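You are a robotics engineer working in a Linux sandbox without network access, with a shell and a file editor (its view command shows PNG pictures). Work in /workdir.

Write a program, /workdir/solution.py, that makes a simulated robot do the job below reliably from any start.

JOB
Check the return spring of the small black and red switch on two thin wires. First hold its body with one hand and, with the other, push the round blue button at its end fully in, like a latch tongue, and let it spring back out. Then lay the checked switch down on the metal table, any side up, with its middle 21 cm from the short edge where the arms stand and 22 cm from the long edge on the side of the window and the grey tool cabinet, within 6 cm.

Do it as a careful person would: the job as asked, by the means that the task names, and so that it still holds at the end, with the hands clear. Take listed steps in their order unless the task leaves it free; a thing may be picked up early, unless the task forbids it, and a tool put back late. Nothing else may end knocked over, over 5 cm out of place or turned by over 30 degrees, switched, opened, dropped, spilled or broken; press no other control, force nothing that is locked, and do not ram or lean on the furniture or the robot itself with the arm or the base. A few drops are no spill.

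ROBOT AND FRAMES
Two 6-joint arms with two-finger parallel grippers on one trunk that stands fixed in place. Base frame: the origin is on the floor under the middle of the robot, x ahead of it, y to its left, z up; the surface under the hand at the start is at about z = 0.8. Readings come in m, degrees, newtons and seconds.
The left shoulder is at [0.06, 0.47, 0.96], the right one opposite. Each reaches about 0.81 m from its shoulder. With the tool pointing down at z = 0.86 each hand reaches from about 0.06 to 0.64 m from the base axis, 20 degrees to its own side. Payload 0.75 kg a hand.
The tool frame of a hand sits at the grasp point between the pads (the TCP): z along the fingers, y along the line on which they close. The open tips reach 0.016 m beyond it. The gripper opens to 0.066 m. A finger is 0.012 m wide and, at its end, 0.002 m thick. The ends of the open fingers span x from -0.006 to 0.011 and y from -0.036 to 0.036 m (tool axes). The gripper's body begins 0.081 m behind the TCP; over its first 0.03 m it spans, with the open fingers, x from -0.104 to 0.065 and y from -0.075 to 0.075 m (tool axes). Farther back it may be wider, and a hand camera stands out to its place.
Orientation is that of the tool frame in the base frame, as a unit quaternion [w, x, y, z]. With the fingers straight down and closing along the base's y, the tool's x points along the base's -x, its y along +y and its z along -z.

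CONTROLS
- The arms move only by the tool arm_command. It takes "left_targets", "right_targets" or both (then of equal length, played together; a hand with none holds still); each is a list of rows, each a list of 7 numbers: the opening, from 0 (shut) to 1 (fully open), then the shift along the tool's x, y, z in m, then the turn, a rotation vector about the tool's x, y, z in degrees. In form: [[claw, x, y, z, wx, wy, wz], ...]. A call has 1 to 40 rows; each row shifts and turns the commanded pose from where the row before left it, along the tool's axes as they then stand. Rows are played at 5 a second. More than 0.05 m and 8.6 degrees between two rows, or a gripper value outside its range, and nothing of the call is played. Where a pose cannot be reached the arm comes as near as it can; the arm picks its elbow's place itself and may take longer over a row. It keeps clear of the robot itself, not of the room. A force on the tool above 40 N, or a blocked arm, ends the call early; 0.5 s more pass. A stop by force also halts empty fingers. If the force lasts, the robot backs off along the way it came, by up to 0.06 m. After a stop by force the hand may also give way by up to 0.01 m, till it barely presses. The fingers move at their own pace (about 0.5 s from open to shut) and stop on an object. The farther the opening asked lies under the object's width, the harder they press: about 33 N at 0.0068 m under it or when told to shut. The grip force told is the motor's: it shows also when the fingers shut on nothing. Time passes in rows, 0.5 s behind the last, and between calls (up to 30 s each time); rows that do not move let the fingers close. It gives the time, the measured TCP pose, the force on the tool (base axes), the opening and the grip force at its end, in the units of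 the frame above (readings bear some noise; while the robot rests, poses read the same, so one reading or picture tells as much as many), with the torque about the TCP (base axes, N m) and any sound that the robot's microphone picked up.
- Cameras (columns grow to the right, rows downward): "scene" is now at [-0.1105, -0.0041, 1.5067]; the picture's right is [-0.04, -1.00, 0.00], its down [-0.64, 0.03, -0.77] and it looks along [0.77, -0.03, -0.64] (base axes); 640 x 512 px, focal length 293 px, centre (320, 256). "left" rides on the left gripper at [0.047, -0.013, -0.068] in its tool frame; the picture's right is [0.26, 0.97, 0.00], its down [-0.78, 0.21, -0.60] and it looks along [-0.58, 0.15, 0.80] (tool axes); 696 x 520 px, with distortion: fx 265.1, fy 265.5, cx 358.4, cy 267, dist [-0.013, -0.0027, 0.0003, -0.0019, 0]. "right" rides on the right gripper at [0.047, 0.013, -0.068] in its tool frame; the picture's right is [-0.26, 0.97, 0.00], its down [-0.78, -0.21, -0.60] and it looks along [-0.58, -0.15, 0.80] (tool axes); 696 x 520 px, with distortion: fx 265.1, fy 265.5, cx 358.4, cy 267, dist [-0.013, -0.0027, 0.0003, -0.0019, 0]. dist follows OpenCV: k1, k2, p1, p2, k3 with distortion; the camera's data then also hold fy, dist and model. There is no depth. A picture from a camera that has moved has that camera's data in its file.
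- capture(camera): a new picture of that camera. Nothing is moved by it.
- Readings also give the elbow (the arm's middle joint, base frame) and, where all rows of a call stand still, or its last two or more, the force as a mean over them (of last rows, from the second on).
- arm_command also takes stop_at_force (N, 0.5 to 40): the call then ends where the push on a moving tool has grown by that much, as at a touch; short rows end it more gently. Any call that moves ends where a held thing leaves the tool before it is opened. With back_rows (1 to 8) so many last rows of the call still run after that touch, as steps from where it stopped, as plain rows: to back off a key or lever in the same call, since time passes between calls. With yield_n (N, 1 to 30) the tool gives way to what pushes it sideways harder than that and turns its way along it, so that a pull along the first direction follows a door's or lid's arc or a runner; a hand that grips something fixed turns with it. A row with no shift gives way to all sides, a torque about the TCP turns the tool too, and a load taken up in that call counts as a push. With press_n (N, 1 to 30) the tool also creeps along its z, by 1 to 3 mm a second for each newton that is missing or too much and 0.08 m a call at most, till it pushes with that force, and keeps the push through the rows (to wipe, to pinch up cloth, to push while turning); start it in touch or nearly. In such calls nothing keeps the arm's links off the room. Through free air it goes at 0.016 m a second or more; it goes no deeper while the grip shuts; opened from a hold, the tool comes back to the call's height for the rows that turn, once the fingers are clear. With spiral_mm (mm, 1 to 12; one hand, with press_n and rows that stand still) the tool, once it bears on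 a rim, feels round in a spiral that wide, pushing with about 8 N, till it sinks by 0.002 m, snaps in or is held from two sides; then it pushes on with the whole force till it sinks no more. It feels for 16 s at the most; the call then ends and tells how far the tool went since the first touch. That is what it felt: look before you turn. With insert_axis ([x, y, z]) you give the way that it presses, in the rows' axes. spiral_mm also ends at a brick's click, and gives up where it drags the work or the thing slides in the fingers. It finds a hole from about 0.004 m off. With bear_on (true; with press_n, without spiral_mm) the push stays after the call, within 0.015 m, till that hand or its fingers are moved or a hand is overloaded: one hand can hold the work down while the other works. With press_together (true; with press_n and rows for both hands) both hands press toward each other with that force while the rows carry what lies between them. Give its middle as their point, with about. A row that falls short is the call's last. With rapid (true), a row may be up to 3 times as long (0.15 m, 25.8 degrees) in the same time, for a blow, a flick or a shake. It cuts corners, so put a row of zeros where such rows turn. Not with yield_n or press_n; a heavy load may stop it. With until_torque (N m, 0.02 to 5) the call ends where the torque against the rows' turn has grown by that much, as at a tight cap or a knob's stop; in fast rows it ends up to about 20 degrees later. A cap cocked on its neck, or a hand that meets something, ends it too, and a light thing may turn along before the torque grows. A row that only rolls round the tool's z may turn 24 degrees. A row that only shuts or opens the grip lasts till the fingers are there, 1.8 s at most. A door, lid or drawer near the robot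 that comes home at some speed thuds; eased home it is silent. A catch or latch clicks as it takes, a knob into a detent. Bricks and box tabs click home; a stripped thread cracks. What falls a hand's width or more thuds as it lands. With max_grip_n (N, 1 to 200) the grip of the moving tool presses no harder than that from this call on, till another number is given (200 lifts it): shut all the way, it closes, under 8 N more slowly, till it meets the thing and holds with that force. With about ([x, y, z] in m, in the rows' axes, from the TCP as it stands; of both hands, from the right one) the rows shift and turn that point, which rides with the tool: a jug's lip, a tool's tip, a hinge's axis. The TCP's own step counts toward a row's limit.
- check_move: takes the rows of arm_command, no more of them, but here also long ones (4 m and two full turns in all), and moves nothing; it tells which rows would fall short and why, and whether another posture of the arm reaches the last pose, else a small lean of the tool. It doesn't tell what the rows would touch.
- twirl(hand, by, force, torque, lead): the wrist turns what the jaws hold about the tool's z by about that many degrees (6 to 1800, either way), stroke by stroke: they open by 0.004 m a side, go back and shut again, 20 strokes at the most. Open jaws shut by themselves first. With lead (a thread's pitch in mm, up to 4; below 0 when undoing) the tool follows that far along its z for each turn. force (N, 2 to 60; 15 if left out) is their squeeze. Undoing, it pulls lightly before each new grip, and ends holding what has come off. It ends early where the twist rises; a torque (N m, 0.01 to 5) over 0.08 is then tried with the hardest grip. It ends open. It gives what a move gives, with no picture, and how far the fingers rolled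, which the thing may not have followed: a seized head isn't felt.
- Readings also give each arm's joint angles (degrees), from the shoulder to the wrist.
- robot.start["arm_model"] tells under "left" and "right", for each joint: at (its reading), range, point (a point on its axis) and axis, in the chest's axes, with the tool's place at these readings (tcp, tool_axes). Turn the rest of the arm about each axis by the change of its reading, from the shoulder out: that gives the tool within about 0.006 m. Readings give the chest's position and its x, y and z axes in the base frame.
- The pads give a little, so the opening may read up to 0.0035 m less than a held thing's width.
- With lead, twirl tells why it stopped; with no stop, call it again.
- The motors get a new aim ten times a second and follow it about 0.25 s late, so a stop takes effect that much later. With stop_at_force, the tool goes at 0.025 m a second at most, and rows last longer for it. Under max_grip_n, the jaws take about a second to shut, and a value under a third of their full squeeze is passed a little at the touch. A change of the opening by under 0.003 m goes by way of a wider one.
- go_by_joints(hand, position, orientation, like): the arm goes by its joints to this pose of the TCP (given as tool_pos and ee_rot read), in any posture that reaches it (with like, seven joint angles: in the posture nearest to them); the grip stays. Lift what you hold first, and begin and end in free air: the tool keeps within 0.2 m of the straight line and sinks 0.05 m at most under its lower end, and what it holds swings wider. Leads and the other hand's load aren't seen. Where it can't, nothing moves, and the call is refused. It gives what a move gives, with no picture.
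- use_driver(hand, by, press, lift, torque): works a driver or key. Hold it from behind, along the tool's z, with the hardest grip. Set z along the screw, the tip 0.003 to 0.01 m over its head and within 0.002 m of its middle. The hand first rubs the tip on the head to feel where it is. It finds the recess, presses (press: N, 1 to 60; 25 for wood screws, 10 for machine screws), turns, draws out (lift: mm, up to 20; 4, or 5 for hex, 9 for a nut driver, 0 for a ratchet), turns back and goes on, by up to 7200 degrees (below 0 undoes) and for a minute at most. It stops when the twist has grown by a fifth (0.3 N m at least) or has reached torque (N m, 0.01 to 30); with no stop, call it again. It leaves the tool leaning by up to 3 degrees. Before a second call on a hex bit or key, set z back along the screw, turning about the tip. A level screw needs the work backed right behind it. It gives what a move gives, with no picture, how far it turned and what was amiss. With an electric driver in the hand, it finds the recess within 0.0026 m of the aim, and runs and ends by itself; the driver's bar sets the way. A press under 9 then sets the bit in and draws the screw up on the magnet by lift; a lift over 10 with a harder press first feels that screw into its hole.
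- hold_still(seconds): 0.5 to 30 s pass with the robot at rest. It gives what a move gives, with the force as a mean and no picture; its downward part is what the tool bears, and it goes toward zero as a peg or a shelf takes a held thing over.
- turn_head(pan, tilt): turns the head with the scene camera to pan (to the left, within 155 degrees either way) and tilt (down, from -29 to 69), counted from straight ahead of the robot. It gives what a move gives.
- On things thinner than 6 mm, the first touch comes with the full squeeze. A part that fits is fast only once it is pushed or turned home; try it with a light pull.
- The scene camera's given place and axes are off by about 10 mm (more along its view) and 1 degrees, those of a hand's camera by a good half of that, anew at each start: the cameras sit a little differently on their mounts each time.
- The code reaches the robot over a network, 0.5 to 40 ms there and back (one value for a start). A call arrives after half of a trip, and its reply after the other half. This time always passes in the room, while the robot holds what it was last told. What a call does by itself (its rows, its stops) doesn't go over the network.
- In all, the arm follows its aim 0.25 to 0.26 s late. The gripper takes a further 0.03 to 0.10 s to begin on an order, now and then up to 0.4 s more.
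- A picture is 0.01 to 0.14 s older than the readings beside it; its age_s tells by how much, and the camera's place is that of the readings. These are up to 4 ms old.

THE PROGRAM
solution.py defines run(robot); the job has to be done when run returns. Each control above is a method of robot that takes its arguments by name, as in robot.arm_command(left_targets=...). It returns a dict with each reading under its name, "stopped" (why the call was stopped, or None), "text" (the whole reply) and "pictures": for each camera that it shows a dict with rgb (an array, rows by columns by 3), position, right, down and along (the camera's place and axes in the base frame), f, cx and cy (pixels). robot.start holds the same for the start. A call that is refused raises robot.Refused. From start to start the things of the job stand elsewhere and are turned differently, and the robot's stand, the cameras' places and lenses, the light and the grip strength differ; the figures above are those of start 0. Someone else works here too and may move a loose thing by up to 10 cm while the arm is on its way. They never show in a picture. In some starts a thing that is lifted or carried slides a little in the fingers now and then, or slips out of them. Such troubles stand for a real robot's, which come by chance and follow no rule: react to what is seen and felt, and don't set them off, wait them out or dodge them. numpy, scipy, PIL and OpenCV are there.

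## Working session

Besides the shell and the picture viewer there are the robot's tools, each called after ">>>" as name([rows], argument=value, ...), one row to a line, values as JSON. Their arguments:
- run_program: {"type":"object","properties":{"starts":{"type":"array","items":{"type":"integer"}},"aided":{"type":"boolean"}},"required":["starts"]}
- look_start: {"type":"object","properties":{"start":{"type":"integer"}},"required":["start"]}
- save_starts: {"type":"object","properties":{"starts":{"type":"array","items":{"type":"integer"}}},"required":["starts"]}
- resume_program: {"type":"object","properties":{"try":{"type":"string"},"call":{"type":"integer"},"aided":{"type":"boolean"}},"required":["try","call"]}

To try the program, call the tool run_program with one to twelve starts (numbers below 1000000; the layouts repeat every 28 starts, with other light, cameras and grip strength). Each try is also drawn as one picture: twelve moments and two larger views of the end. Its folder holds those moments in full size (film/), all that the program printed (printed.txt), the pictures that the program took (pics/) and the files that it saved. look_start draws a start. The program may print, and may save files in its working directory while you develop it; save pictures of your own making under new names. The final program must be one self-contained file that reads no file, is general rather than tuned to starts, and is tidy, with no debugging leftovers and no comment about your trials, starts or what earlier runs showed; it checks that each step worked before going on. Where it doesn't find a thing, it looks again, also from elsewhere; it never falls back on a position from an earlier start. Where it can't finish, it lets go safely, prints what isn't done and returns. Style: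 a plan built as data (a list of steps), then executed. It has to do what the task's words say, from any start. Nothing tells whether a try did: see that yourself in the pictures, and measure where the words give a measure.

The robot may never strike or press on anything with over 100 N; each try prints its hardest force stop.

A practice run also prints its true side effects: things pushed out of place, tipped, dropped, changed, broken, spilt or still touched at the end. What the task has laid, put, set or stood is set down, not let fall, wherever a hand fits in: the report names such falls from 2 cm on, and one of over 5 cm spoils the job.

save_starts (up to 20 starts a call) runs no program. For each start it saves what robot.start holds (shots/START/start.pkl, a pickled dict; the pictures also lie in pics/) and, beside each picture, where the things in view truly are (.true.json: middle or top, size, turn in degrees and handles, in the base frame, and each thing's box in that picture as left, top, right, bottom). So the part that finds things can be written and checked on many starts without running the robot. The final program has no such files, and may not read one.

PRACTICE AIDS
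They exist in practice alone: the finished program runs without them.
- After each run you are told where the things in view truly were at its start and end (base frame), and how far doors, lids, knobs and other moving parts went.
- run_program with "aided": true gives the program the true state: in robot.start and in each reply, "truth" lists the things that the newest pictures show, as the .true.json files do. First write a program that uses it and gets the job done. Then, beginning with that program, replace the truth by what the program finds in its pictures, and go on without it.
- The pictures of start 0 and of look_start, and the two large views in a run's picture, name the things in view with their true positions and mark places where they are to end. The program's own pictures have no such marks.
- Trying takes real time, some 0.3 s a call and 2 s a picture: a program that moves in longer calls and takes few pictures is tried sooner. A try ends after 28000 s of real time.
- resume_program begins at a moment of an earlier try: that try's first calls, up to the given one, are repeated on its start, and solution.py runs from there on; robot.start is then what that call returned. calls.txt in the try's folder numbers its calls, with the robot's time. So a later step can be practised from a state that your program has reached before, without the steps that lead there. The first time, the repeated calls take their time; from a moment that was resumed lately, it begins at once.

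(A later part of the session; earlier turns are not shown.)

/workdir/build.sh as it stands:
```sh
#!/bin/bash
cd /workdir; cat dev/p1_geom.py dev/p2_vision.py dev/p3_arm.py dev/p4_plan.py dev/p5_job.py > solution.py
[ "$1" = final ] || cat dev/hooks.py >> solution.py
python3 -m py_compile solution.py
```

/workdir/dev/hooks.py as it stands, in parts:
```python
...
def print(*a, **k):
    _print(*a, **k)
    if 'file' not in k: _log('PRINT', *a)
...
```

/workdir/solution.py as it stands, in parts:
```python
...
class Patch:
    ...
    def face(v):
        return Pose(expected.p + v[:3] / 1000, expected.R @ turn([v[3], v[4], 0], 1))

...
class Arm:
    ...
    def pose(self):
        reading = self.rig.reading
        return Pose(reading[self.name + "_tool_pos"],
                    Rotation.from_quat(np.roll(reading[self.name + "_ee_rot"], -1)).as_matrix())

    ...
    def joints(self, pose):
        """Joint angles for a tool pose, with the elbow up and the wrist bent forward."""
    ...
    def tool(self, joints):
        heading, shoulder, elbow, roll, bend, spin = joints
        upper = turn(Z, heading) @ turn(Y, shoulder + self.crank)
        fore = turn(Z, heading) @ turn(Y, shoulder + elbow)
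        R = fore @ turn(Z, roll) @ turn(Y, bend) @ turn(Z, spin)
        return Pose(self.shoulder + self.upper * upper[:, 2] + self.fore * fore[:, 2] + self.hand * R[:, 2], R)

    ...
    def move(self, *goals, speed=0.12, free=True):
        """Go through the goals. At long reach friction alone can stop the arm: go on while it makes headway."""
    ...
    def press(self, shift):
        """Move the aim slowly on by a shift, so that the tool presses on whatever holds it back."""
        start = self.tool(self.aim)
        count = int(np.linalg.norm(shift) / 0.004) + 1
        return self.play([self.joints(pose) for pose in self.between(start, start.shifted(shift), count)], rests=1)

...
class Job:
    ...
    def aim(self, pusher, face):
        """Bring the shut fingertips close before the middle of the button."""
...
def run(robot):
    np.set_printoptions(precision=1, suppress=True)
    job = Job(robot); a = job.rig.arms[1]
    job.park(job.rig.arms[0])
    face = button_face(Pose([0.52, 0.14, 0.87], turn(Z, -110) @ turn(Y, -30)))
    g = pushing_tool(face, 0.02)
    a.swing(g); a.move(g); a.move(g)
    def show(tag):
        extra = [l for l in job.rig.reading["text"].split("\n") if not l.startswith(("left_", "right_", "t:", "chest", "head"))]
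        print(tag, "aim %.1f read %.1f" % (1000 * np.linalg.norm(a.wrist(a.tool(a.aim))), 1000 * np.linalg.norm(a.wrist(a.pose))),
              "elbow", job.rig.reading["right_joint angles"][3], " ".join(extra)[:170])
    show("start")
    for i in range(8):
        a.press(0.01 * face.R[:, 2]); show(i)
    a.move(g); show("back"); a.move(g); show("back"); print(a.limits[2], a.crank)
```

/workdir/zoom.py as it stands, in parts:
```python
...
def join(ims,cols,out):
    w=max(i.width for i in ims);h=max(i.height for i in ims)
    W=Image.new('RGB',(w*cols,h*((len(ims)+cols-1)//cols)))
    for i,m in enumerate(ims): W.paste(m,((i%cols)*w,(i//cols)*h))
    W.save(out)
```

>>> run_program(starts=[143], aided=true)

```text
start 143: the program ran to its end; ended at 20 s after 15 calls; force stops 1, the hardest at 40 N; side effects: none; picture: runs/017_start143/film.png
truly, at the start (base frame, m): panel push button middle [0.567, 0.024, 0.817], turned 94.0 degrees; aluminium plate top [0.4, 0.15, 0.8], turned 90.0 degrees; felt pen cap middle [0.371, 0.273, 0.806], turned 37.0 degrees; slim felt pen middle [0.336, 0.318, 0.806], turned 37.0 degrees; paper slip middle [0.373, 0.123, 0.8], its own corners [[0.407, 0.08, 0.8], [0.4, 0.17, 0.8], [0.34, 0.165, 0.8], [0.347, 0.076, 0.8]], 100% lying open; pendant cable middle [0.518, 0.081, 0.729]
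truly, at the end (base frame, m): panel push button middle [0.567, 0.024, 0.817], turned 94.0 degrees; aluminium plate top [0.4, 0.15, 0.8], turned 90.0 degrees; button wire middle [0.573, 0.073, 0.814]; button wire middle [0.581, 0.063, 0.807]; paper slip middle [0.373, 0.123, 0.8], its own corners [[0.407, 0.08, 0.8], [0.4, 0.17, 0.8], [0.34, 0.165, 0.8], [0.347, 0.076, 0.8]], 100% lying open; pendant cable middle [0.518, 0.081, 0.729]; felt pen cap middle [0.371, 0.273, 0.806], turned 37.0 degrees; ruler middle [0.5, -0.13, 0.801], turned -180.0 degrees; slim felt pen middle [0.336, 0.318, 0.806], turned 37.0 degrees; screwdriver middle [0.327, -0.197, 0.808], turned -54.0 degrees; folded cardboard strip middle [0.759, -0.141, 0.852], turned 93.0 degrees
start aim 547.7 read 545.3 elbow 62.9 right joints allow a turn about the tool's z of: [250.0, -100.0]
0 aim 555.0 read 552.2 elbow 59.8 right joints allow a turn about the tool's z of: [240.0, -100.0]
1 aim 562.4 read 560.4 elbow 55.9 right joints allow a turn about the tool's z of: [240.0, -110.0]
2 aim 569.9 read 567.3 elbow 52.2 right joints allow a turn about the tool's z of: [240.0, -110.0]
3 aim 577.5 read 575.9 elbow 47.5 right joints allow a turn about the tool's z of: [230.0, -110.0]
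4 aim 585.1 read 583.7 elbow 42.4 right joints allow a turn about the tool's z of: [230.0, -120.0]
5 aim 592.8 read 591.5 elbow 36.1 right joints allow a turn about the tool's z of: [220.0, -120.0]
6 aim 600.6 read 599.5 elbow 27.8 right joints allow a turn about the tool's z of: [220.0, -130.0]
7 aim 606.0 read 601.6 elbow 25.1 right hand out of reach, approached as far as the arm can: row 2 (row 2: joint 2 at its end (1 is at the shoulder); short by 0.004 m and 0.0 degrees) right joints allow a
back aim 545.0 read 545.6 elbow 62.8 right joints allow a turn about the tool's z of: [250.0, -100.0] stops so far: 1, the hardest at 40 N
back aim 544.4 read 545.4 elbow 62.9 right joints allow a turn about the tool's z of: [250.0, -100.0] stops so far: 1, the hardest at 40 N
[  2. 178.] 11.21729498971292
```

```bash
cd /workdir && python3 - <<'E'
s=open('solution.py').read()
s=s.replace('''    for i in range(8):
        a.press(0.01 * face.R[:, 2]); show(i)
    a.move(g); show("back"); a.move(g); show("back"); print(a.limits[2], a.crank)''','''    a.press(0.06 * face.R[:, 2]); show("out")
    for i in range(4):
        a.press(0.008 * face.R[:, 2]); show(i); print(a.aim[1], a.limits[1], 1000 * (a.pose.p - a.tool(a.aim).p))
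    for i in range(3):
        print(a.press(-0.02 * face.R[:, 2])); show("back"); print(1000 * (a.pose.p - a.tool(a.aim).p))''').replace('" ".join(extra)[:170]','" ".join(extra).split("right joints")[0][40:150]')
open('solution.py','w').write(s)
E
```

```text
(no output)
```

>>> run_program(starts=[143], aided=true)

```text
start 143: the program ran to its end; ended at 21 s after 12 calls; force stops 0; side effects: none; picture: runs/018_start143/film.png
truly, at the start (base frame, m): panel push button middle [0.567, 0.024, 0.817], turned 94.0 degrees; aluminium plate top [0.4, 0.15, 0.8], turned 90.0 degrees; felt pen cap middle [0.371, 0.273, 0.806], turned 37.0 degrees; slim felt pen middle [0.336, 0.318, 0.806], turned 37.0 degrees; paper slip middle [0.373, 0.123, 0.8], its own corners [[0.407, 0.08, 0.8], [0.4, 0.17, 0.8], [0.34, 0.165, 0.8], [0.347, 0.076, 0.8]], 100% lying open; pendant cable middle [0.518, 0.081, 0.729]
truly, at the end (base frame, m): panel push button middle [0.567, 0.024, 0.817], turned 94.0 degrees; aluminium plate top [0.4, 0.15, 0.8], turned 90.0 degrees; button wire middle [0.573, 0.073, 0.814]; button wire middle [0.581, 0.063, 0.807]; paper slip middle [0.373, 0.123, 0.8], its own corners [[0.407, 0.08, 0.8], [0.4, 0.17, 0.8], [0.34, 0.165, 0.8], [0.347, 0.076, 0.8]], 100% lying open; pendant cable middle [0.518, 0.081, 0.729]; felt pen cap middle [0.371, 0.273, 0.806], turned 37.0 degrees; ruler middle [0.5, -0.13, 0.801], turned -180.0 degrees; slim felt pen middle [0.336, 0.318, 0.806], turned 37.0 degrees; screwdriver middle [0.327, -0.197, 0.808], turned -54.0 degrees; folded cardboard strip middle [0.759, -0.141, 0.852], turned 93.0 degrees
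start aim 548.3 read 545.2 elbow 62.8 
out aim 593.4 read 592.3 elbow 35.6 
0 aim 599.6 read 598.1 elbow 29.4 
67.74150694144141 [-104.   70.] [ -0.4  -4.1 -12.8]
1 aim 605.8 read 601.5 elbow 24.7 ar as the arm can: row 3 (row 3: joint 2 at its end (1 is at the shoulder); short by 0.003 m and 0.0 degrees) 
75.1485810751538 [-104.   70.] [ -1.5  -7.1 -11.9]
2 aim 606.0 read 602.1 elbow 24.6 
76.47448080899285 [-104.   70.] [-2.4 -6.4 -9.7]
3 aim 606.0 read 601.4 elbow 25.1 
76.86945969600337 [-104.   70.] [-2.  -6.5 -6.4]
None
back aim 590.2 read 586.9 elbow 39.8 
[ -7.4  -5.7 -42.5]
None
back aim 574.7 read 572.2 elbow 49.6 
[ -7.   -4.5 -40.9]
None
back aim 559.5 read 556.5 elbow 57.9 
[ -7.4  -3.7 -38.4]
```

```bash
cd /workdir && python3 - <<'E'
s=open('solution.py').read()
i=s.index('    show("start")')
s=s[:i]+'''    home = a.tool(a.aim)
    for extra in (0, 0, 4, 0):
        a.press(0.06 * face.R[:, 2])
        for i in range(extra):
            a.press(0.008 * face.R[:, 2])
        stop = a.press(home.p - a.tool(a.aim).p)
        print(extra, stop, 1000 * (a.pose.p - a.tool(a.aim).p), a.aim - a.joints(a.pose))
'''
open('solution.py','w').write(s)
E
```

```text
(no output)
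```

>>> run_program(starts=[143], aided=true)

```text
start 143: the program ran to its end; ended at 44 s after 16 calls; force stops 0; side effects: none; picture: runs/019_start143/film.png
truly, at the start (base frame, m): panel push button middle [0.567, 0.024, 0.817], turned 94.0 degrees; aluminium plate top [0.4, 0.15, 0.8], turned 90.0 degrees; felt pen cap middle [0.371, 0.273, 0.806], turned 37.0 degrees; slim felt pen middle [0.336, 0.318, 0.806], turned 37.0 degrees; paper slip middle [0.373, 0.123, 0.8], its own corners [[0.407, 0.08, 0.8], [0.4, 0.17, 0.8], [0.34, 0.165, 0.8], [0.347, 0.076, 0.8]], 100% lying open; pendant cable middle [0.518, 0.081, 0.729]
truly, at the end (base frame, m): panel push button middle [0.567, 0.024, 0.817], turned 94.0 degrees; aluminium plate top [0.4, 0.15, 0.8], turned 90.0 degrees; button wire middle [0.573, 0.073, 0.814]; button wire middle [0.581, 0.063, 0.807]; paper slip middle [0.373, 0.123, 0.8], its own corners [[0.407, 0.08, 0.8], [0.4, 0.17, 0.8], [0.34, 0.165, 0.8], [0.347, 0.076, 0.8]], 100% lying open; pendant cable middle [0.518, 0.081, 0.729]; felt pen cap middle [0.371, 0.273, 0.806], turned 37.0 degrees; ruler middle [0.5, -0.13, 0.801], turned -180.0 degrees; slim felt pen middle [0.336, 0.318, 0.806], turned 37.0 degrees; screwdriver middle [0.327, -0.197, 0.808], turned -54.0 degrees; folded cardboard strip middle [0.759, -0.141, 0.852], turned 93.0 degrees
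0 None [ -3.8  -0.5 -37.5] [-0.2 -3.1  0.1  0.3 -0.2 -0.2]
0 None [ -3.6  -0.7 -38.6] [-0.1 -3.3  0.4  0.6 -0.6 -0.4]
4 None [ -6.1  -3.8 -37.8] [-0.  -2.3 -1.5 -1.7 -0.2  2.1]
0 None [ -6.2  -4.  -37.6] [-0.  -2.2 -1.6 -1.7 -0.1  2.2]
```

```bash
cd /workdir && ./build.sh && wc -l dev/p*.py && cat dev/p1_geom.py dev/p2_vision.py
```

```text
  111 dev/p1_geom.py
  466 dev/p2_vision.py
  217 dev/p3_arm.py
  264 dev/p4_plan.py
  360 dev/p5_job.py
 1418 total
"""Check the return spring of the wired push-button switch, then lay the switch at its place.

Lengths are in metres and angles in degrees, in the base frame unless said otherwise.
The steps of the job are listed in PLAN at the end of the file.
"""
from collections import deque, namedtuple
from contextlib import suppress
from functools import partial
from itertools import product

import cv2
import numpy as np
from scipy import fft, ndimage, optimize, stats
from scipy.spatial.transform import Rotation

# The job: distances from the table's near short edge and from its left (window side) long edge.
PLACE = (0.21, 0.22)
PLACE_TOLERANCE = 0.06

# The table: its height, where the wires come out of it, and about how far they reach.
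TABLE_Z = 0.80
WIRE_OUTLET = (0.295, 0.31)
WIRE_LENGTH = 0.165

# The switch, in its own frame: x runs along the button's axis, from the body toward the button.
AXIS_Z = TABLE_Z + 0.017
WIRE_END = np.array([-0.036, 0.0, 0.0])
BODY = np.array([-0.001, 0.0, 0.0])
COLLAR = np.array([0.031, 0.0, 0.0])
BUTTON_FACE = np.array([0.0395, 0.0, 0.0])
BUTTON_RADIUS = 0.0115
BUTTON_TRAVEL = 0.004

# The hand, in its tool frame.
FINGERTIP = np.array([0.004, 0.0, 0.016])
PINCH = np.array([0.0035, 0.0, 0.010])
HAND_CORNERS = np.array([[0.055, 0.025, -0.060], [0.055, -0.025, -0.060],
                         [0.067, 0.025, -0.078], [0.067, -0.025, -0.078],
                         [0.025, 0.075, -0.081], [0.025, -0.075, -0.081],
                         [-0.025, 0.075, -0.081], [-0.025, -0.075, -0.081],
                         [-0.104, 0.022, -0.095], [-0.104, -0.022, -0.095]])

X, Y, Z = np.eye(3)
FINGERS_DOWN = np.diag([-1.0, 1.0, -1.0])


# ---------------------------------------------------------------- geometry

def unit(vector):
    return np.asarray(vector, float) / np.linalg.norm(vector)


def turn(axis, degrees):
    return cv2.Rodrigues(np.asarray(axis, float) * np.radians(degrees))[0]


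def direction(vector):
    return np.degrees(np.arctan2(vector[1], vector[0]))


def nearest_angle(angle, near):
    """The angle, give or take whole turns, that is nearest to another."""
    return near + (angle - near + 180) % 360 - 180


def axes_along(z, x_hint):
    """Right-handed axes with the given z, and x as near to the hint as can be."""
    z = unit(z)
    y = unit(np.cross(z, x_hint))
    return np.column_stack([np.cross(y, z), y, z])


class Pose:
    """A place p and axes R (as columns)."""

    def __init__(self, p, R):
        self.p, self.R = np.asarray(p, float), np.asarray(R, float)

    def __matmul__(self, other):
        return Pose(self.outer(other.p), self.R @ other.R)

    def inverse(self):
        return Pose(-self.p @ self.R, self.R.T)

    def outer(self, points):
        return np.asarray(points) @ self.R.T + self.p

    def inner(self, points):
        return (np.asarray(points) - self.p) @ self.R

    def shifted(self, by):
        return Pose(self.p + by, self.R)

    def distance(self, other):
        return float(np.linalg.norm(other.p - self.p))

    def turn_to(self, other):
        """Rotation vector, in this pose's axes, that leads to the other pose's axes."""
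        return Rotation.from_matrix(self.R.T @ other.R).as_rotvec(degrees=True)

    def angle(self, other):
        return float(np.linalg.norm(self.turn_to(other)))

    def near(self, other, distance, angle):
        return self.distance(other) < distance and self.angle(other) < angle

    @property
    def yaw(self):
        return float(direction(self.R[:, 0]))


# ---------------------------------------------------------------- pictures

class View:
    """A picture with its camera. For a hand camera, mount corrects the camera's given pose."""

    def __init__(self, picture, mount=None):
        self.rgb = np.asarray(picture["rgb"], np.float32)
        self.camera = Pose(picture["position"], axes_along(picture["along"], picture["right"]))
        if mount is not None:
            self.camera = self.camera @ mount
        self.focal = np.array([picture["f"], picture.get("fy", picture["f"])])
        self.centre = np.array([picture["cx"], picture["cy"]])
        self.dist = np.asarray(picture.get("dist", np.zeros(5)), float)
        self.usable = np.ones(self.rgb.shape[:2], np.float32)

    def lens(self, local):
        """Pixels of points given in the camera's axes; what lies behind it falls far outside."""
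        x, y = np.moveaxis(np.clip(local[..., :2] / np.maximum(local[..., 2:], 1e-6), -2, 2), -1, 0)
        k1, k2, p1, p2, k3 = self.dist
        r2 = x * x + y * y
        radial = 1 + r2 * (k1 + r2 * (k2 + r2 * k3))
        bent = np.stack([x * radial + 2 * p1 * x * y + p2 * (r2 + 2 * x * x),
                         y * radial + 2 * p2 * x * y + p1 * (r2 + 2 * y * y)], -1)
        return bent * self.focal + self.centre

    def pixels(self, points):
        return self.lens(self.camera.inner(points))

    def rays(self, pixels):
        flat = (pixels - self.centre) / self.focal
        for _ in range(4):
            flat += (pixels - self.lens(np.insert(flat, 2, 1, axis=1))) / self.focal
        return np.insert(flat, 2, 1, axis=1) @ self.camera.R.T

    def sample(self, grid):
        """Colours seen at a 2-D grid of points, and whether each point is in clear view."""
        at = self.pixels(grid).astype(np.float32)
        return (cv2.remap(self.rgb, at, None, cv2.INTER_LINEAR),
                cv2.remap(self.usable, at, None, cv2.INTER_LINEAR) > 0.99)


def soft_step(value, width):
    return 0.5 + 0.5 * np.tanh(value / width)


def brightness(rgb):
    return np.log(rgb.mean(-1) + 10)


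def redness(rgb):
    r, g, b = np.moveaxis(rgb, -1, 0)
    return (r - g - 0.5 * np.maximum(g - b, 0)) / (r + g + b + 30)


def blueness(rgb):
    r, g, b = np.moveaxis(rgb, -1, 0)
    return (b - g - 0.5 * np.maximum(g - r, 0)) / (r + g + b + 30)


def colour_shares(rgb, seen):
    """How black, red and blue each pixel is (0 to 1), in a patch that is mostly table."""
    light = brightness(rgb)
    darkest, table = np.percentile(light[seen] if seen.any() else light, [0.5, 60])
    red = soft_step(redness(rgb) - 0.09, 0.04)
    blue = soft_step(blueness(rgb) - 0.17, 0.05)
    limit = min(darkest + 0.55 * (table - darkest), table - 0.4)
    return soft_step(limit - light, 0.3) * (1 - red) * (1 - blue), red, blue


def level_grid(xs, ys, z):
    x, y = np.meshgrid(xs, ys, indexing="ij")
    return np.stack([x, y, np.full_like(x, z)], -1)


def read_at(image, pixels):
    return ndimage.map_coordinates(image, [pixels[..., 1], pixels[..., 0]], order=1, mode="nearest")


# ---------------------------------------------------------------- seeing the table

class Table(namedtuple("Table", "corner width")):
    """The table top; corner is its near left one, with x along the long edge."""

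    def spot(self, from_near, from_left):
        return self.corner.outer([from_near, -from_left, AXIS_Z - TABLE_Z])

    def edge_distances(self, points):
        return self.corner.inner(points)[..., :2] * [1, -1]


def find_table(view):
    """The bright table top against the dark floor, from its near, left and right edges."""
    xs, ys = np.arange(0.1, 0.75, 0.003), np.arange(-0.8, 0.8, 0.003)
    rgb, seen = view.sample(level_grid(xs, ys, TABLE_Z))
    light = brightness(rgb)
    floor, top = np.percentile(light[seen], [20, 85])
    bright = ndimage.binary_closing(seen & (light > (floor + top) / 2), np.ones((3, 7)))
    labels, count = ndimage.label(ndimage.binary_opening(ndimage.binary_fill_holes(bright),
                                                         np.ones((21, 21))))
    if not count:
        return None
    area = labels == 1 + np.argmax(np.bincount(labels.ravel())[1:])
    rows = np.flatnonzero(area.sum(1) > 0.7 * area.sum(1).max())[10:80]
    columns = np.flatnonzero(area.sum(0) > 0.5 * area.sum(0).max())[10:-10]
    if len(rows) < 40 or len(columns) < 100:
        return None
    near = np.column_stack([xs[area[:, columns].argmax(0)], ys[columns]])
    right = np.column_stack([xs[rows], ys[area[rows].argmax(1)]])
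    left = np.column_stack([xs[rows], ys[::-1][area[rows, ::-1].argmax(1)]])
    R = turn(Z, -np.degrees(np.arctan(stats.siegelslopes(near[:, 0], near[:, 1])[0])))
    edges = [near @ R[:2, 0], left @ R[:2, 1], right @ R[:2, 1]]
    if max(stats.median_abs_deviation(edge) for edge in edges) > 0.006:
        return None
    near, left, right = [np.median(edge) for edge in edges] + 0.0015 * np.array([-1, 1, -1])
    return Table(Pose(R @ [near, left, TABLE_Z], R), left - right)


# ---------------------------------------------------------------- seeing the fingers

def finger_outline(side, opening):
    """Straight edges (from, to; tool frame) of a finger as its hand's camera sees it."""
    edges = np.array([[[-15.2, 3.9, -24.0], [-1.9, 0.3, 13.0]],
                      [[1.1, 0.0, 16.0], [6.9, 0.0, 16.0]],
                      [[9.5, 3.5, 13.0], [15.2, 14.4, -14.0]]]) / 1000
    return (edges + Y * opening / 2) * [1, side, 1]


def find_mount(view, tool, opening):
    """How the hand camera really sits, from where it sees the open fingers against the table."""
    spans = [(a, b, side) for side in (-1, 1) for a, b in finger_outline(side, opening)]
    points = np.concatenate([np.linspace(a, b, 10) for a, b, _ in spans])
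    ahead = points + np.repeat([side * 1e-4 * unit(b - a) for a, b, side in spans], 10, 0)
    points, ahead = view.camera.inner(tool.outer(points)), view.camera.inner(tool.outer(ahead))
    grey = cv2.GaussianBlur(view.rgb.mean(-1), (0, 0), 0.7)
    light = np.log(grey + 10)

    def outline(place):
        at = view.lens(place(points))
        along = view.lens(place(ahead)) - at
        return at, along[..., ::-1] * [1, -1] / np.linalg.norm(along, axis=-1, keepdims=True)

    def as_pose(error):
        return Pose(error[:3], turn(error[3:], 1))

    shifts = np.mgrid[-16:17:1.5, -16:17:1.5, -16:17:2].reshape(3, -1).T / 1000
    at, out = outline(lambda local: local - shifts[:, None])
    contrast = np.clip(read_at(light, at + 5 * out) - read_at(light, at - 5 * out), -1, 0.7)
    error = np.r_[shifts[contrast.mean(1).argmax()], 0, 0, 0]
    spread = np.array([0.005] * 3 + [0.4] * 3)
    for reach in (7, 4, 3):
        at, out = outline(as_pose(error).inner)
        line = at + np.linspace(-reach, reach, 61)[:, None, None] * out
        rise = read_at(grey, line + out) - read_at(grey, line - out)
        found, sharp = line[rise.argmax(0), np.arange(len(at))], rise.max(0) > 12

        def misfit(error):
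            return ((found - outline(as_pose(error).inner)[0]) * out).sum(1)

        error = optimize.least_squares(lambda e: np.r_[2 * misfit(e) * sharp, e / spread], error,
                                       loss="soft_l1", x_scale=spread).x
    matched = (sharp & (np.abs(misfit(error)) < 1.5)).reshape(2, -1).mean(1)
    return as_pose(error) if matched.min() > 0.65 else None


def find_head_error(view, tool, opening):
    """By how much the head camera is turned (about its own axes), from where it sees the open fingers."""
    back = np.linspace(0.004, 0.05, 10)
    stem = FINGERTIP + Y * opening / 2 - np.outer(back, Z)
    flare = np.outer(back, Y)
    on_finger = stem + 0.001 * Y + 0.25 * flare
    beside = np.concatenate([stem - 0.007 * Y, stem + 0.01 * Y + 0.4 * flare,
                             stem[0] + np.outer(0.016 + 0.2 * back, Z)])
    shifts = np.mgrid[-22:22.1:0.5, -22:22.1:0.5].reshape(2, -1).T
    light = brightness(view.rgb)

    def light_at(points):
        at = view.pixels(tool.outer(np.concatenate([points, points * [1, -1, 1]])))
        return read_at(light, at + shifts[:, None]).mean(1)

    contrast = light_at(beside) - light_at(on_finger)
    right, down = np.degrees(shifts[contrast.argmax()] / view.focal)
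    return np.array([down, -right, 0]) if contrast.max() > 0.4 else None


def hide_fingers(view, tool, opening):
    for side in (-1, 1):
        lower, tip, upper = view.pixels(tool.outer(finger_outline(side, opening)))
        shape = np.int32([lower[1] + 900 * unit(lower[0] - lower[1]),
                          tip[0] + 0.4 * (tip[0] - tip[1]), tip[1] + 0.4 * (tip[1] - tip[0]),
                          upper[0] + 900 * unit(upper[1] - upper[0])])
        cv2.fillPoly(view.usable, [shape], 0)
        cv2.polylines(view.usable, [shape], True, 0, 9)


# ---------------------------------------------------------------- seeing the switch

BLACK, RED, BLUE, STEEL = 1, 2, 3, 4


def block(colour, *spans_mm):
    return colour, np.array(list(product(*spans_mm))) / 1000


def drum(colour, span_mm, radius_mm):
    return colour, np.array([[x, radius_mm * np.cos(a), radius_mm * np.sin(a)]
                             for x in span_mm for a in np.arange(20) * np.pi / 10]) / 1000


SIDE_TAB = 0
SWITCH_PARTS = [
    block(RED, (-14, -6), (-18.5, -16.5), (-10.5, 5)),
    block(RED, (-36, -9), (-6.5, 20), (2, 18)),
    block(BLACK, (-34.5, -9), (-16.5, 16.5), (-16.5, 1)),
    block(BLACK, (-24, -9), (-16.5, -6.5), (1, 10)),
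    block(BLACK, (-9, 5), (-15.5, 18), (-16.5, 17)),
    block(BLACK, (5, 13), (-15.5, 15.5), (-15.5, 15.5)),
    block(STEEL, (13, 14), (-16.5, 16.5), (-16.5, 16.5)),
    drum(BLACK, (14, 25.5), 13.8),
    drum(STEEL, (25.5, 38.8), 14.5),
    drum(BLUE, (38.8, 39.5), 1000 * BUTTON_RADIUS),
]
PART_POINTS = np.concatenate([points for _, points in SWITCH_PARTS])
PART_STARTS = np.cumsum([0] + [len(points) for _, points in SWITCH_PARTS])
PART_LOW = np.array([points.min(0) for _, points in SWITCH_PARTS])
PART_HIGH = np.array([points.max(0) for _, points in SWITCH_PARTS])

Sighting = namedtuple("Sighting", "score pose")


class Patch:
    """An undistorted close-up around a point, against which poses of the switch are scored."""

    def __init__(self, view, point, grain):
        sight = point - view.camera.p
        self.camera = Pose(view.camera.p, axes_along(sight, view.camera.R[:, 0]))
        self.range, self.grain, self.half = np.linalg.norm(sight), grain, int(0.075 / grain)
        across = np.arange(-self.half, self.half + 1) * grain
        rgb, self.seen = view.sample(self.camera.outer(level_grid(across, across, self.range).swapaxes(0, 1)))
        black, red, blue = colour_shares(rgb, self.seen)
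        self.black, self.red, self.blue, coloured = black, red, blue, red + blue
        gains = np.stack([np.zeros_like(black), 2 * black + 0.5 * coloured - 1,
                          2.5 * red + 0.8 * black - 1, 3 * blue + 0.5 * black - 1,
                          -0.3 * black - coloured])
        self.area = 0.06 * 0.034 / grain ** 2
        self.gains = (gains * self.seen / self.area).astype(np.float32).ravel()
        self.index = np.arange(black.size, dtype=np.int32).reshape(black.shape)
        light = cv2.GaussianBlur(brightness(rgb), (0, 0), 0.8)
        blur = max(grain, self.range / view.focal[0])
        clear = ndimage.binary_erosion(self.seen, iterations=2)
        self.edges = [(np.tanh(np.abs(np.gradient(light, axis=axis)) * blur / grain / 0.08) - 0.3)
                      * clear * 0.003 / grain / self.area for axis in (0, 1)]
        self.spectra = self.spectrum([*self.gains.reshape(gains.shape)[1:], *self.edges])

    def spectrum(self, layers):
        return fft.rfft2(np.float32(layers), [2 * fft.next_fast_len(int(1.25 * self.half))] * 2)

    def draw(self, pose):
        """The switch's colours by pixel. Its parts are stacked along x, and painted from the farthest on."""
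        local = self.camera.inner(pose.outer(PART_POINTS))
        at = local[:, :2] / np.maximum(local[:, 2:], 0.01) * (self.range / self.grain) + self.half
        at = np.int32(16 * at)
        eye = np.maximum(pose.inner(self.camera.p), [-0.02, -np.inf, -np.inf])
        gaps = np.abs(eye - np.clip(eye, PART_LOW, PART_HIGH)) @ [1000, 1, 1]
        gaps[SIDE_TAB] = 0 if eye[1] < PART_HIGH[SIDE_TAB, 1] else np.inf
        labels = np.zeros(self.seen.shape, np.int32)
        for part in np.argsort(-gaps):
            hull = cv2.convexHull(at[PART_STARTS[part]:PART_STARTS[part + 1]])
            cv2.fillConvexPoly(labels, hull, SWITCH_PARTS[part][0], cv2.LINE_8, 4)
        return labels

    def score(self, pose):
        labels = self.draw(pose)
        return float(self.gains[labels * labels.size + self.index].sum()
                     + self.edges[0][1:][labels[1:] != labels[:-1]].sum()
                     + self.edges[1][:, 1:][labels[:, 1:] != labels[:, :-1]].sum())

    def best_slide(self, pose):
        """The pose slid over the table to where its picture matches best, of all shifts at once."""
        labels = self.draw(pose)
        layers = ([labels == colour for colour in (BLACK, RED, BLUE, STEEL)]
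                  + [labels != np.roll(labels, 1, axis) for axis in (0, 1)])
        scores = fft.irfft2((self.spectra * self.spectrum(layers).conj()).sum(0))
        shifts = np.arange(-self.half // 2, self.half // 2 + 1)
        local = self.camera.inner(pose.p)
        rays = (local / local[2] + level_grid(shifts, shifts, 0) * self.grain / self.range) @ self.camera.R.T
        places = self.camera.p + rays * (AXIS_Z - self.camera.p[2]) / np.minimum(rays[..., 2:], -0.01)
        within = np.linalg.norm(places - self.camera.outer(self.range * Z), axis=2) < 0.07
        best = np.where(within, scores[np.ix_(shifts, shifts)].T, -np.inf).argmax()
        return Pose(places.reshape(-1, 3)[best], pose.R)

    def sighting(self, pose):
        """The pose with a score that compares between patches: per area, with some colour, and table all round."""
        labels = self.draw(pose)
        gap = ndimage.distance_transform_edt(labels == 0) * self.grain
        ring = (gap > 0.005) & (gap < 0.015) & self.seen
        clutter = self.black[ring].mean() if ring.any() else 1
        labels *= self.seen
        area = max(np.isin(labels, (BLACK, RED, BLUE)).sum(), 0.6 * self.area)
        coloured = (self.red[labels == RED].sum() + self.blue[labels == BLUE].sum()) / area
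        return Sighting(self.score(pose) * self.area / area + min(3 * coloured, 0.3) - clutter, pose)


def climb(score, place, size, rounds):
    """Local search for the best-scoring pose; place maps size numbers near 0 to a pose."""
    simplex = np.vstack([np.zeros(size), np.eye(size)]) - 0.25
    best = optimize.minimize(lambda v: -score(place(v)), np.zeros(size), method="Nelder-Mead",
                             options=dict(initial_simplex=simplex, maxfev=rounds, xatol=0.03, fatol=0.003))
    return Sighting(-best.fun, place(best.x))


def best_few(sightings, count):
    return sorted(sightings, key=lambda sighting: -sighting.score)[:count]


def fit_lying(view, point):
    """Poses of a switch lying flat near the point, over every heading and side, best first."""
    patch = Patch(view, point, 0.0015)

    def slide(start):
        return lambda v: Pose(start.p + [0.005 * v[0], 0.005 * v[1], 0], turn(Z, 10 * v[2]) @ start.R)

    rough = []
    for yaw, roll in product(range(0, 360, 15), range(0, 360, 90)):
        pose = patch.best_slide(patch.best_slide(Pose(point, turn(Z, yaw) @ turn(X, roll))))
        rough.append(Sighting(patch.score(pose), pose))
    fine = [climb(patch.score, slide(pose), 3, 60) for _, pose in best_few(rough, 16)]
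    return [pose for _, pose in best_few(fine, 16) if np.linalg.norm(pose.p - point) < 0.08]


def fit_close(view, start):
    """Refine a pose in all six freedoms, since a hand camera's given pose is some degrees off."""
    patch = Patch(view, start.p, 0.0008)
    slack = 0.006 + 0.06 * np.linalg.norm((start.p - view.camera.p)[:2])
    upright = np.round(start.R[2])

    def score(pose):
        tilt = np.degrees(np.linalg.norm(pose.R[2] - upright))
        return patch.score(pose) - 0.015 * ((pose.p[2] - AXIS_Z) / slack) ** 2 - 0.015 * (tilt / 6) ** 2

    def float_about(pose, step):
        return lambda v: Pose(pose.p + patch.camera.R @ (step * v[:3] * [0.003, 0.003, 0.08 * patch.range]),
                              turn(v[3:], 6 * step) @ pose.R)

    sighting = climb(score, float_about(start, 1.0), 6, 200)
    return climb(score, float_about(sighting.pose, 0.6), 6, 200)


def dark_spots(view, around, radius):
    """Where something black, red or blue and about as big as the switch lies on the table."""
    across = np.arange(-radius, radius, 0.002)
    grid = level_grid(around[0] + across, around[1] + across, AXIS_Z)
    rgb, seen = view.sample(grid)
    seen &= np.hypot(*np.meshgrid(across, across)) < radius
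    if seen.sum() < 1000:
        return []
    marked = sum(colour_shares(rgb, seen)) * seen
    density = cv2.GaussianBlur(marked, (0, 0), 7) - cv2.GaussianBlur(marked, (0, 0), 20)
    peaks = np.argwhere((density == ndimage.maximum_filter(density, 21)) & (density > 0.2) & seen)
    return [grid[tuple(peak)] for peak in sorted(peaks, key=lambda peak: -density[tuple(peak)])[:3]]


def find_switch(view, around, radius, last=None):
    """The best sighting of the switch lying on the table near a point, or None; last is an earlier sighting."""
    candidates = [[last.pose]] if last else []
    for spot in dark_spots(view, around, radius):
        candidates.append([])
        for pose in fit_lying(view, spot):
            if all(pose.angle(other) > 25 for other in candidates[-1]):
                candidates[-1].append(pose)
    sightings = []
    for poses in filter(None, candidates):
        pose = poses[0]
        if pose.distance(view.camera) < 0.3:
            _, pose = best_few([fit_close(view, start) for start in poses[:4]], 1)[0]
        sightings.append(Patch(view, pose.p, 0.001).sighting(pose))
    sightings = [sighting for sighting in sightings if sighting.score > 0.5]
    return best_few(sightings, 1)[0] if sightings else None


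def lies_still(before, after, point):
    """Whether the switch near a point covers the same part of the table in two views."""
    across = np.arange(-0.06, 0.06, 0.001)
    grid = level_grid(point[0] + across, point[1] + across, AXIS_Z)
    first, second = (sum(colour_shares(*view.sample(grid))) for view in (before, after))
    return np.mean(np.abs(second - first) > 0.5) < 0.008


def find_hold(view, tool, hold):
    """The tool's pose on the held switch, which may have slid or swivelled between the pads; or None."""
    patch = Patch(view, tool.outer(PINCH), 0.001)

    def slide(start):
        def place(v):
            R = turn(Y, 10 * v[0])
            return Pose(PINCH - R @ PINCH + [0.004 * v[1], 0, 0.004 * v[2]], R) @ start
        return place

    fits = []
    for roll in range(0, 360, 90):
        def score(pose):
            return patch.score(tool @ Pose(pose.p, pose.R @ turn(X, roll)))

        rough = [slide(hold.inverse())([swivel, 0, 0]) for swivel in np.arange(-9, 9.1, 1.5)]
        for start in sorted(rough, key=score)[-3:]:
            pose = climb(score, slide(start), 3, 60).pose
            fits.append(Sighting(patch.sighting(tool @ Pose(pose.p, pose.R @ turn(X, roll))).score, pose))
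    best = best_few(fits, 1)[0]
    return best.pose.inverse() if best.score > 0.5 else None


# ---------------------------------------------------------------- seeing the blue button

def button_rim(view, expected):
    """Pixels on the visible rim of the blue disc nearest to an expected point, or None."""
    blue = blueness(cv2.GaussianBlur(view.rgb, (0, 0), 0.8))
    radius = BUTTON_RADIUS * view.focal[0] / np.linalg.norm(expected - view.camera.p)
    marked = ndimage.binary_opening((blue > 0.12) & (view.usable > 0), iterations=2)
    _, labels, sizes, middles = cv2.connectedComponentsWithStats(np.uint8(ndimage.binary_fill_holes(marked)))
    share = sizes[:, cv2.CC_STAT_AREA] / (np.pi * radius ** 2)
    off = np.where((share > 0.2) & (share < 2.5), np.linalg.norm(middles - view.pixels(expected), axis=1), np.inf)
    if off.min() > 4 * radius:
        return None
    angles = np.radians(np.arange(0, 360, 4))
    rays = np.column_stack([np.cos(angles), np.sin(angles)])
    lines = middles[off.argmin()] + np.arange(0, 2.5 * radius, 0.1)[:, None, None] * rays
    # Glare fades the blue gently, while at the rim it ends sharply.
    fall = -ndimage.gaussian_filter1d(read_at(blue * view.usable, lines), 8, axis=0, order=1)
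    beyond = read_at(ndimage.distance_transform_edt(labels != off.argmin()), lines)
    rim = lines[(fall * (beyond < 0.5 * radius)).argmax(0), np.arange(len(rays))]
    rim = rim[read_at(cv2.erode(view.usable, np.ones((5, 5))), rim) > 0.99]
    return rim if len(rim) > 30 else None


def on_face(view, rays, face):
    """Where rays of a view meet the plane of the button's face, in the face's axes."""
    eye, ways = face.inner(view.camera.p), rays @ face.R
    return eye - ways * eye[2] / ways[:, 2:]


def find_button(view, expected, spread):
    """The button's face (z points into the switch) fitted to its rim; spread is how unsure its direction is."""
    rim = button_rim(view, expected.p)
    if rim is None:
        return None
    rays = view.rays(rim)

    def face(v):
        return Pose(expected.p + v[:3] / 1000, expected.R @ turn([v[3], v[4], 0], 1))

    def misfit(v):
        return (np.linalg.norm(on_face(view, rays, face(v)), axis=1) - BUTTON_RADIUS) / 0.0003

    first = np.r_[1000 * expected.R @ on_face(view, rays, expected).mean(0), 0, 0]
    fit = optimize.least_squares(lambda v: np.r_[misfit(v), np.tile(v[3:] / spread, 4)], first, loss="soft_l1").x
    return face(fit) if np.mean(np.abs(misfit(fit)) < 2) > 0.65 else None


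def button_depth(view, face):
    """How deep the button seems to sit: seen aslant, its collar hides the near side of a sunk disc."""
    rim = on_face(view, view.rays(button_rim(view, face.p)), face)
    eye = face.inner(view.camera.p)
    toward = unit(eye * [1, 1, 0])
    hidden = np.ptp(rim @ np.cross(Z, toward)) - np.ptp(rim @ toward)
    return hidden * abs(eye[2]) / (eye @ toward)
```

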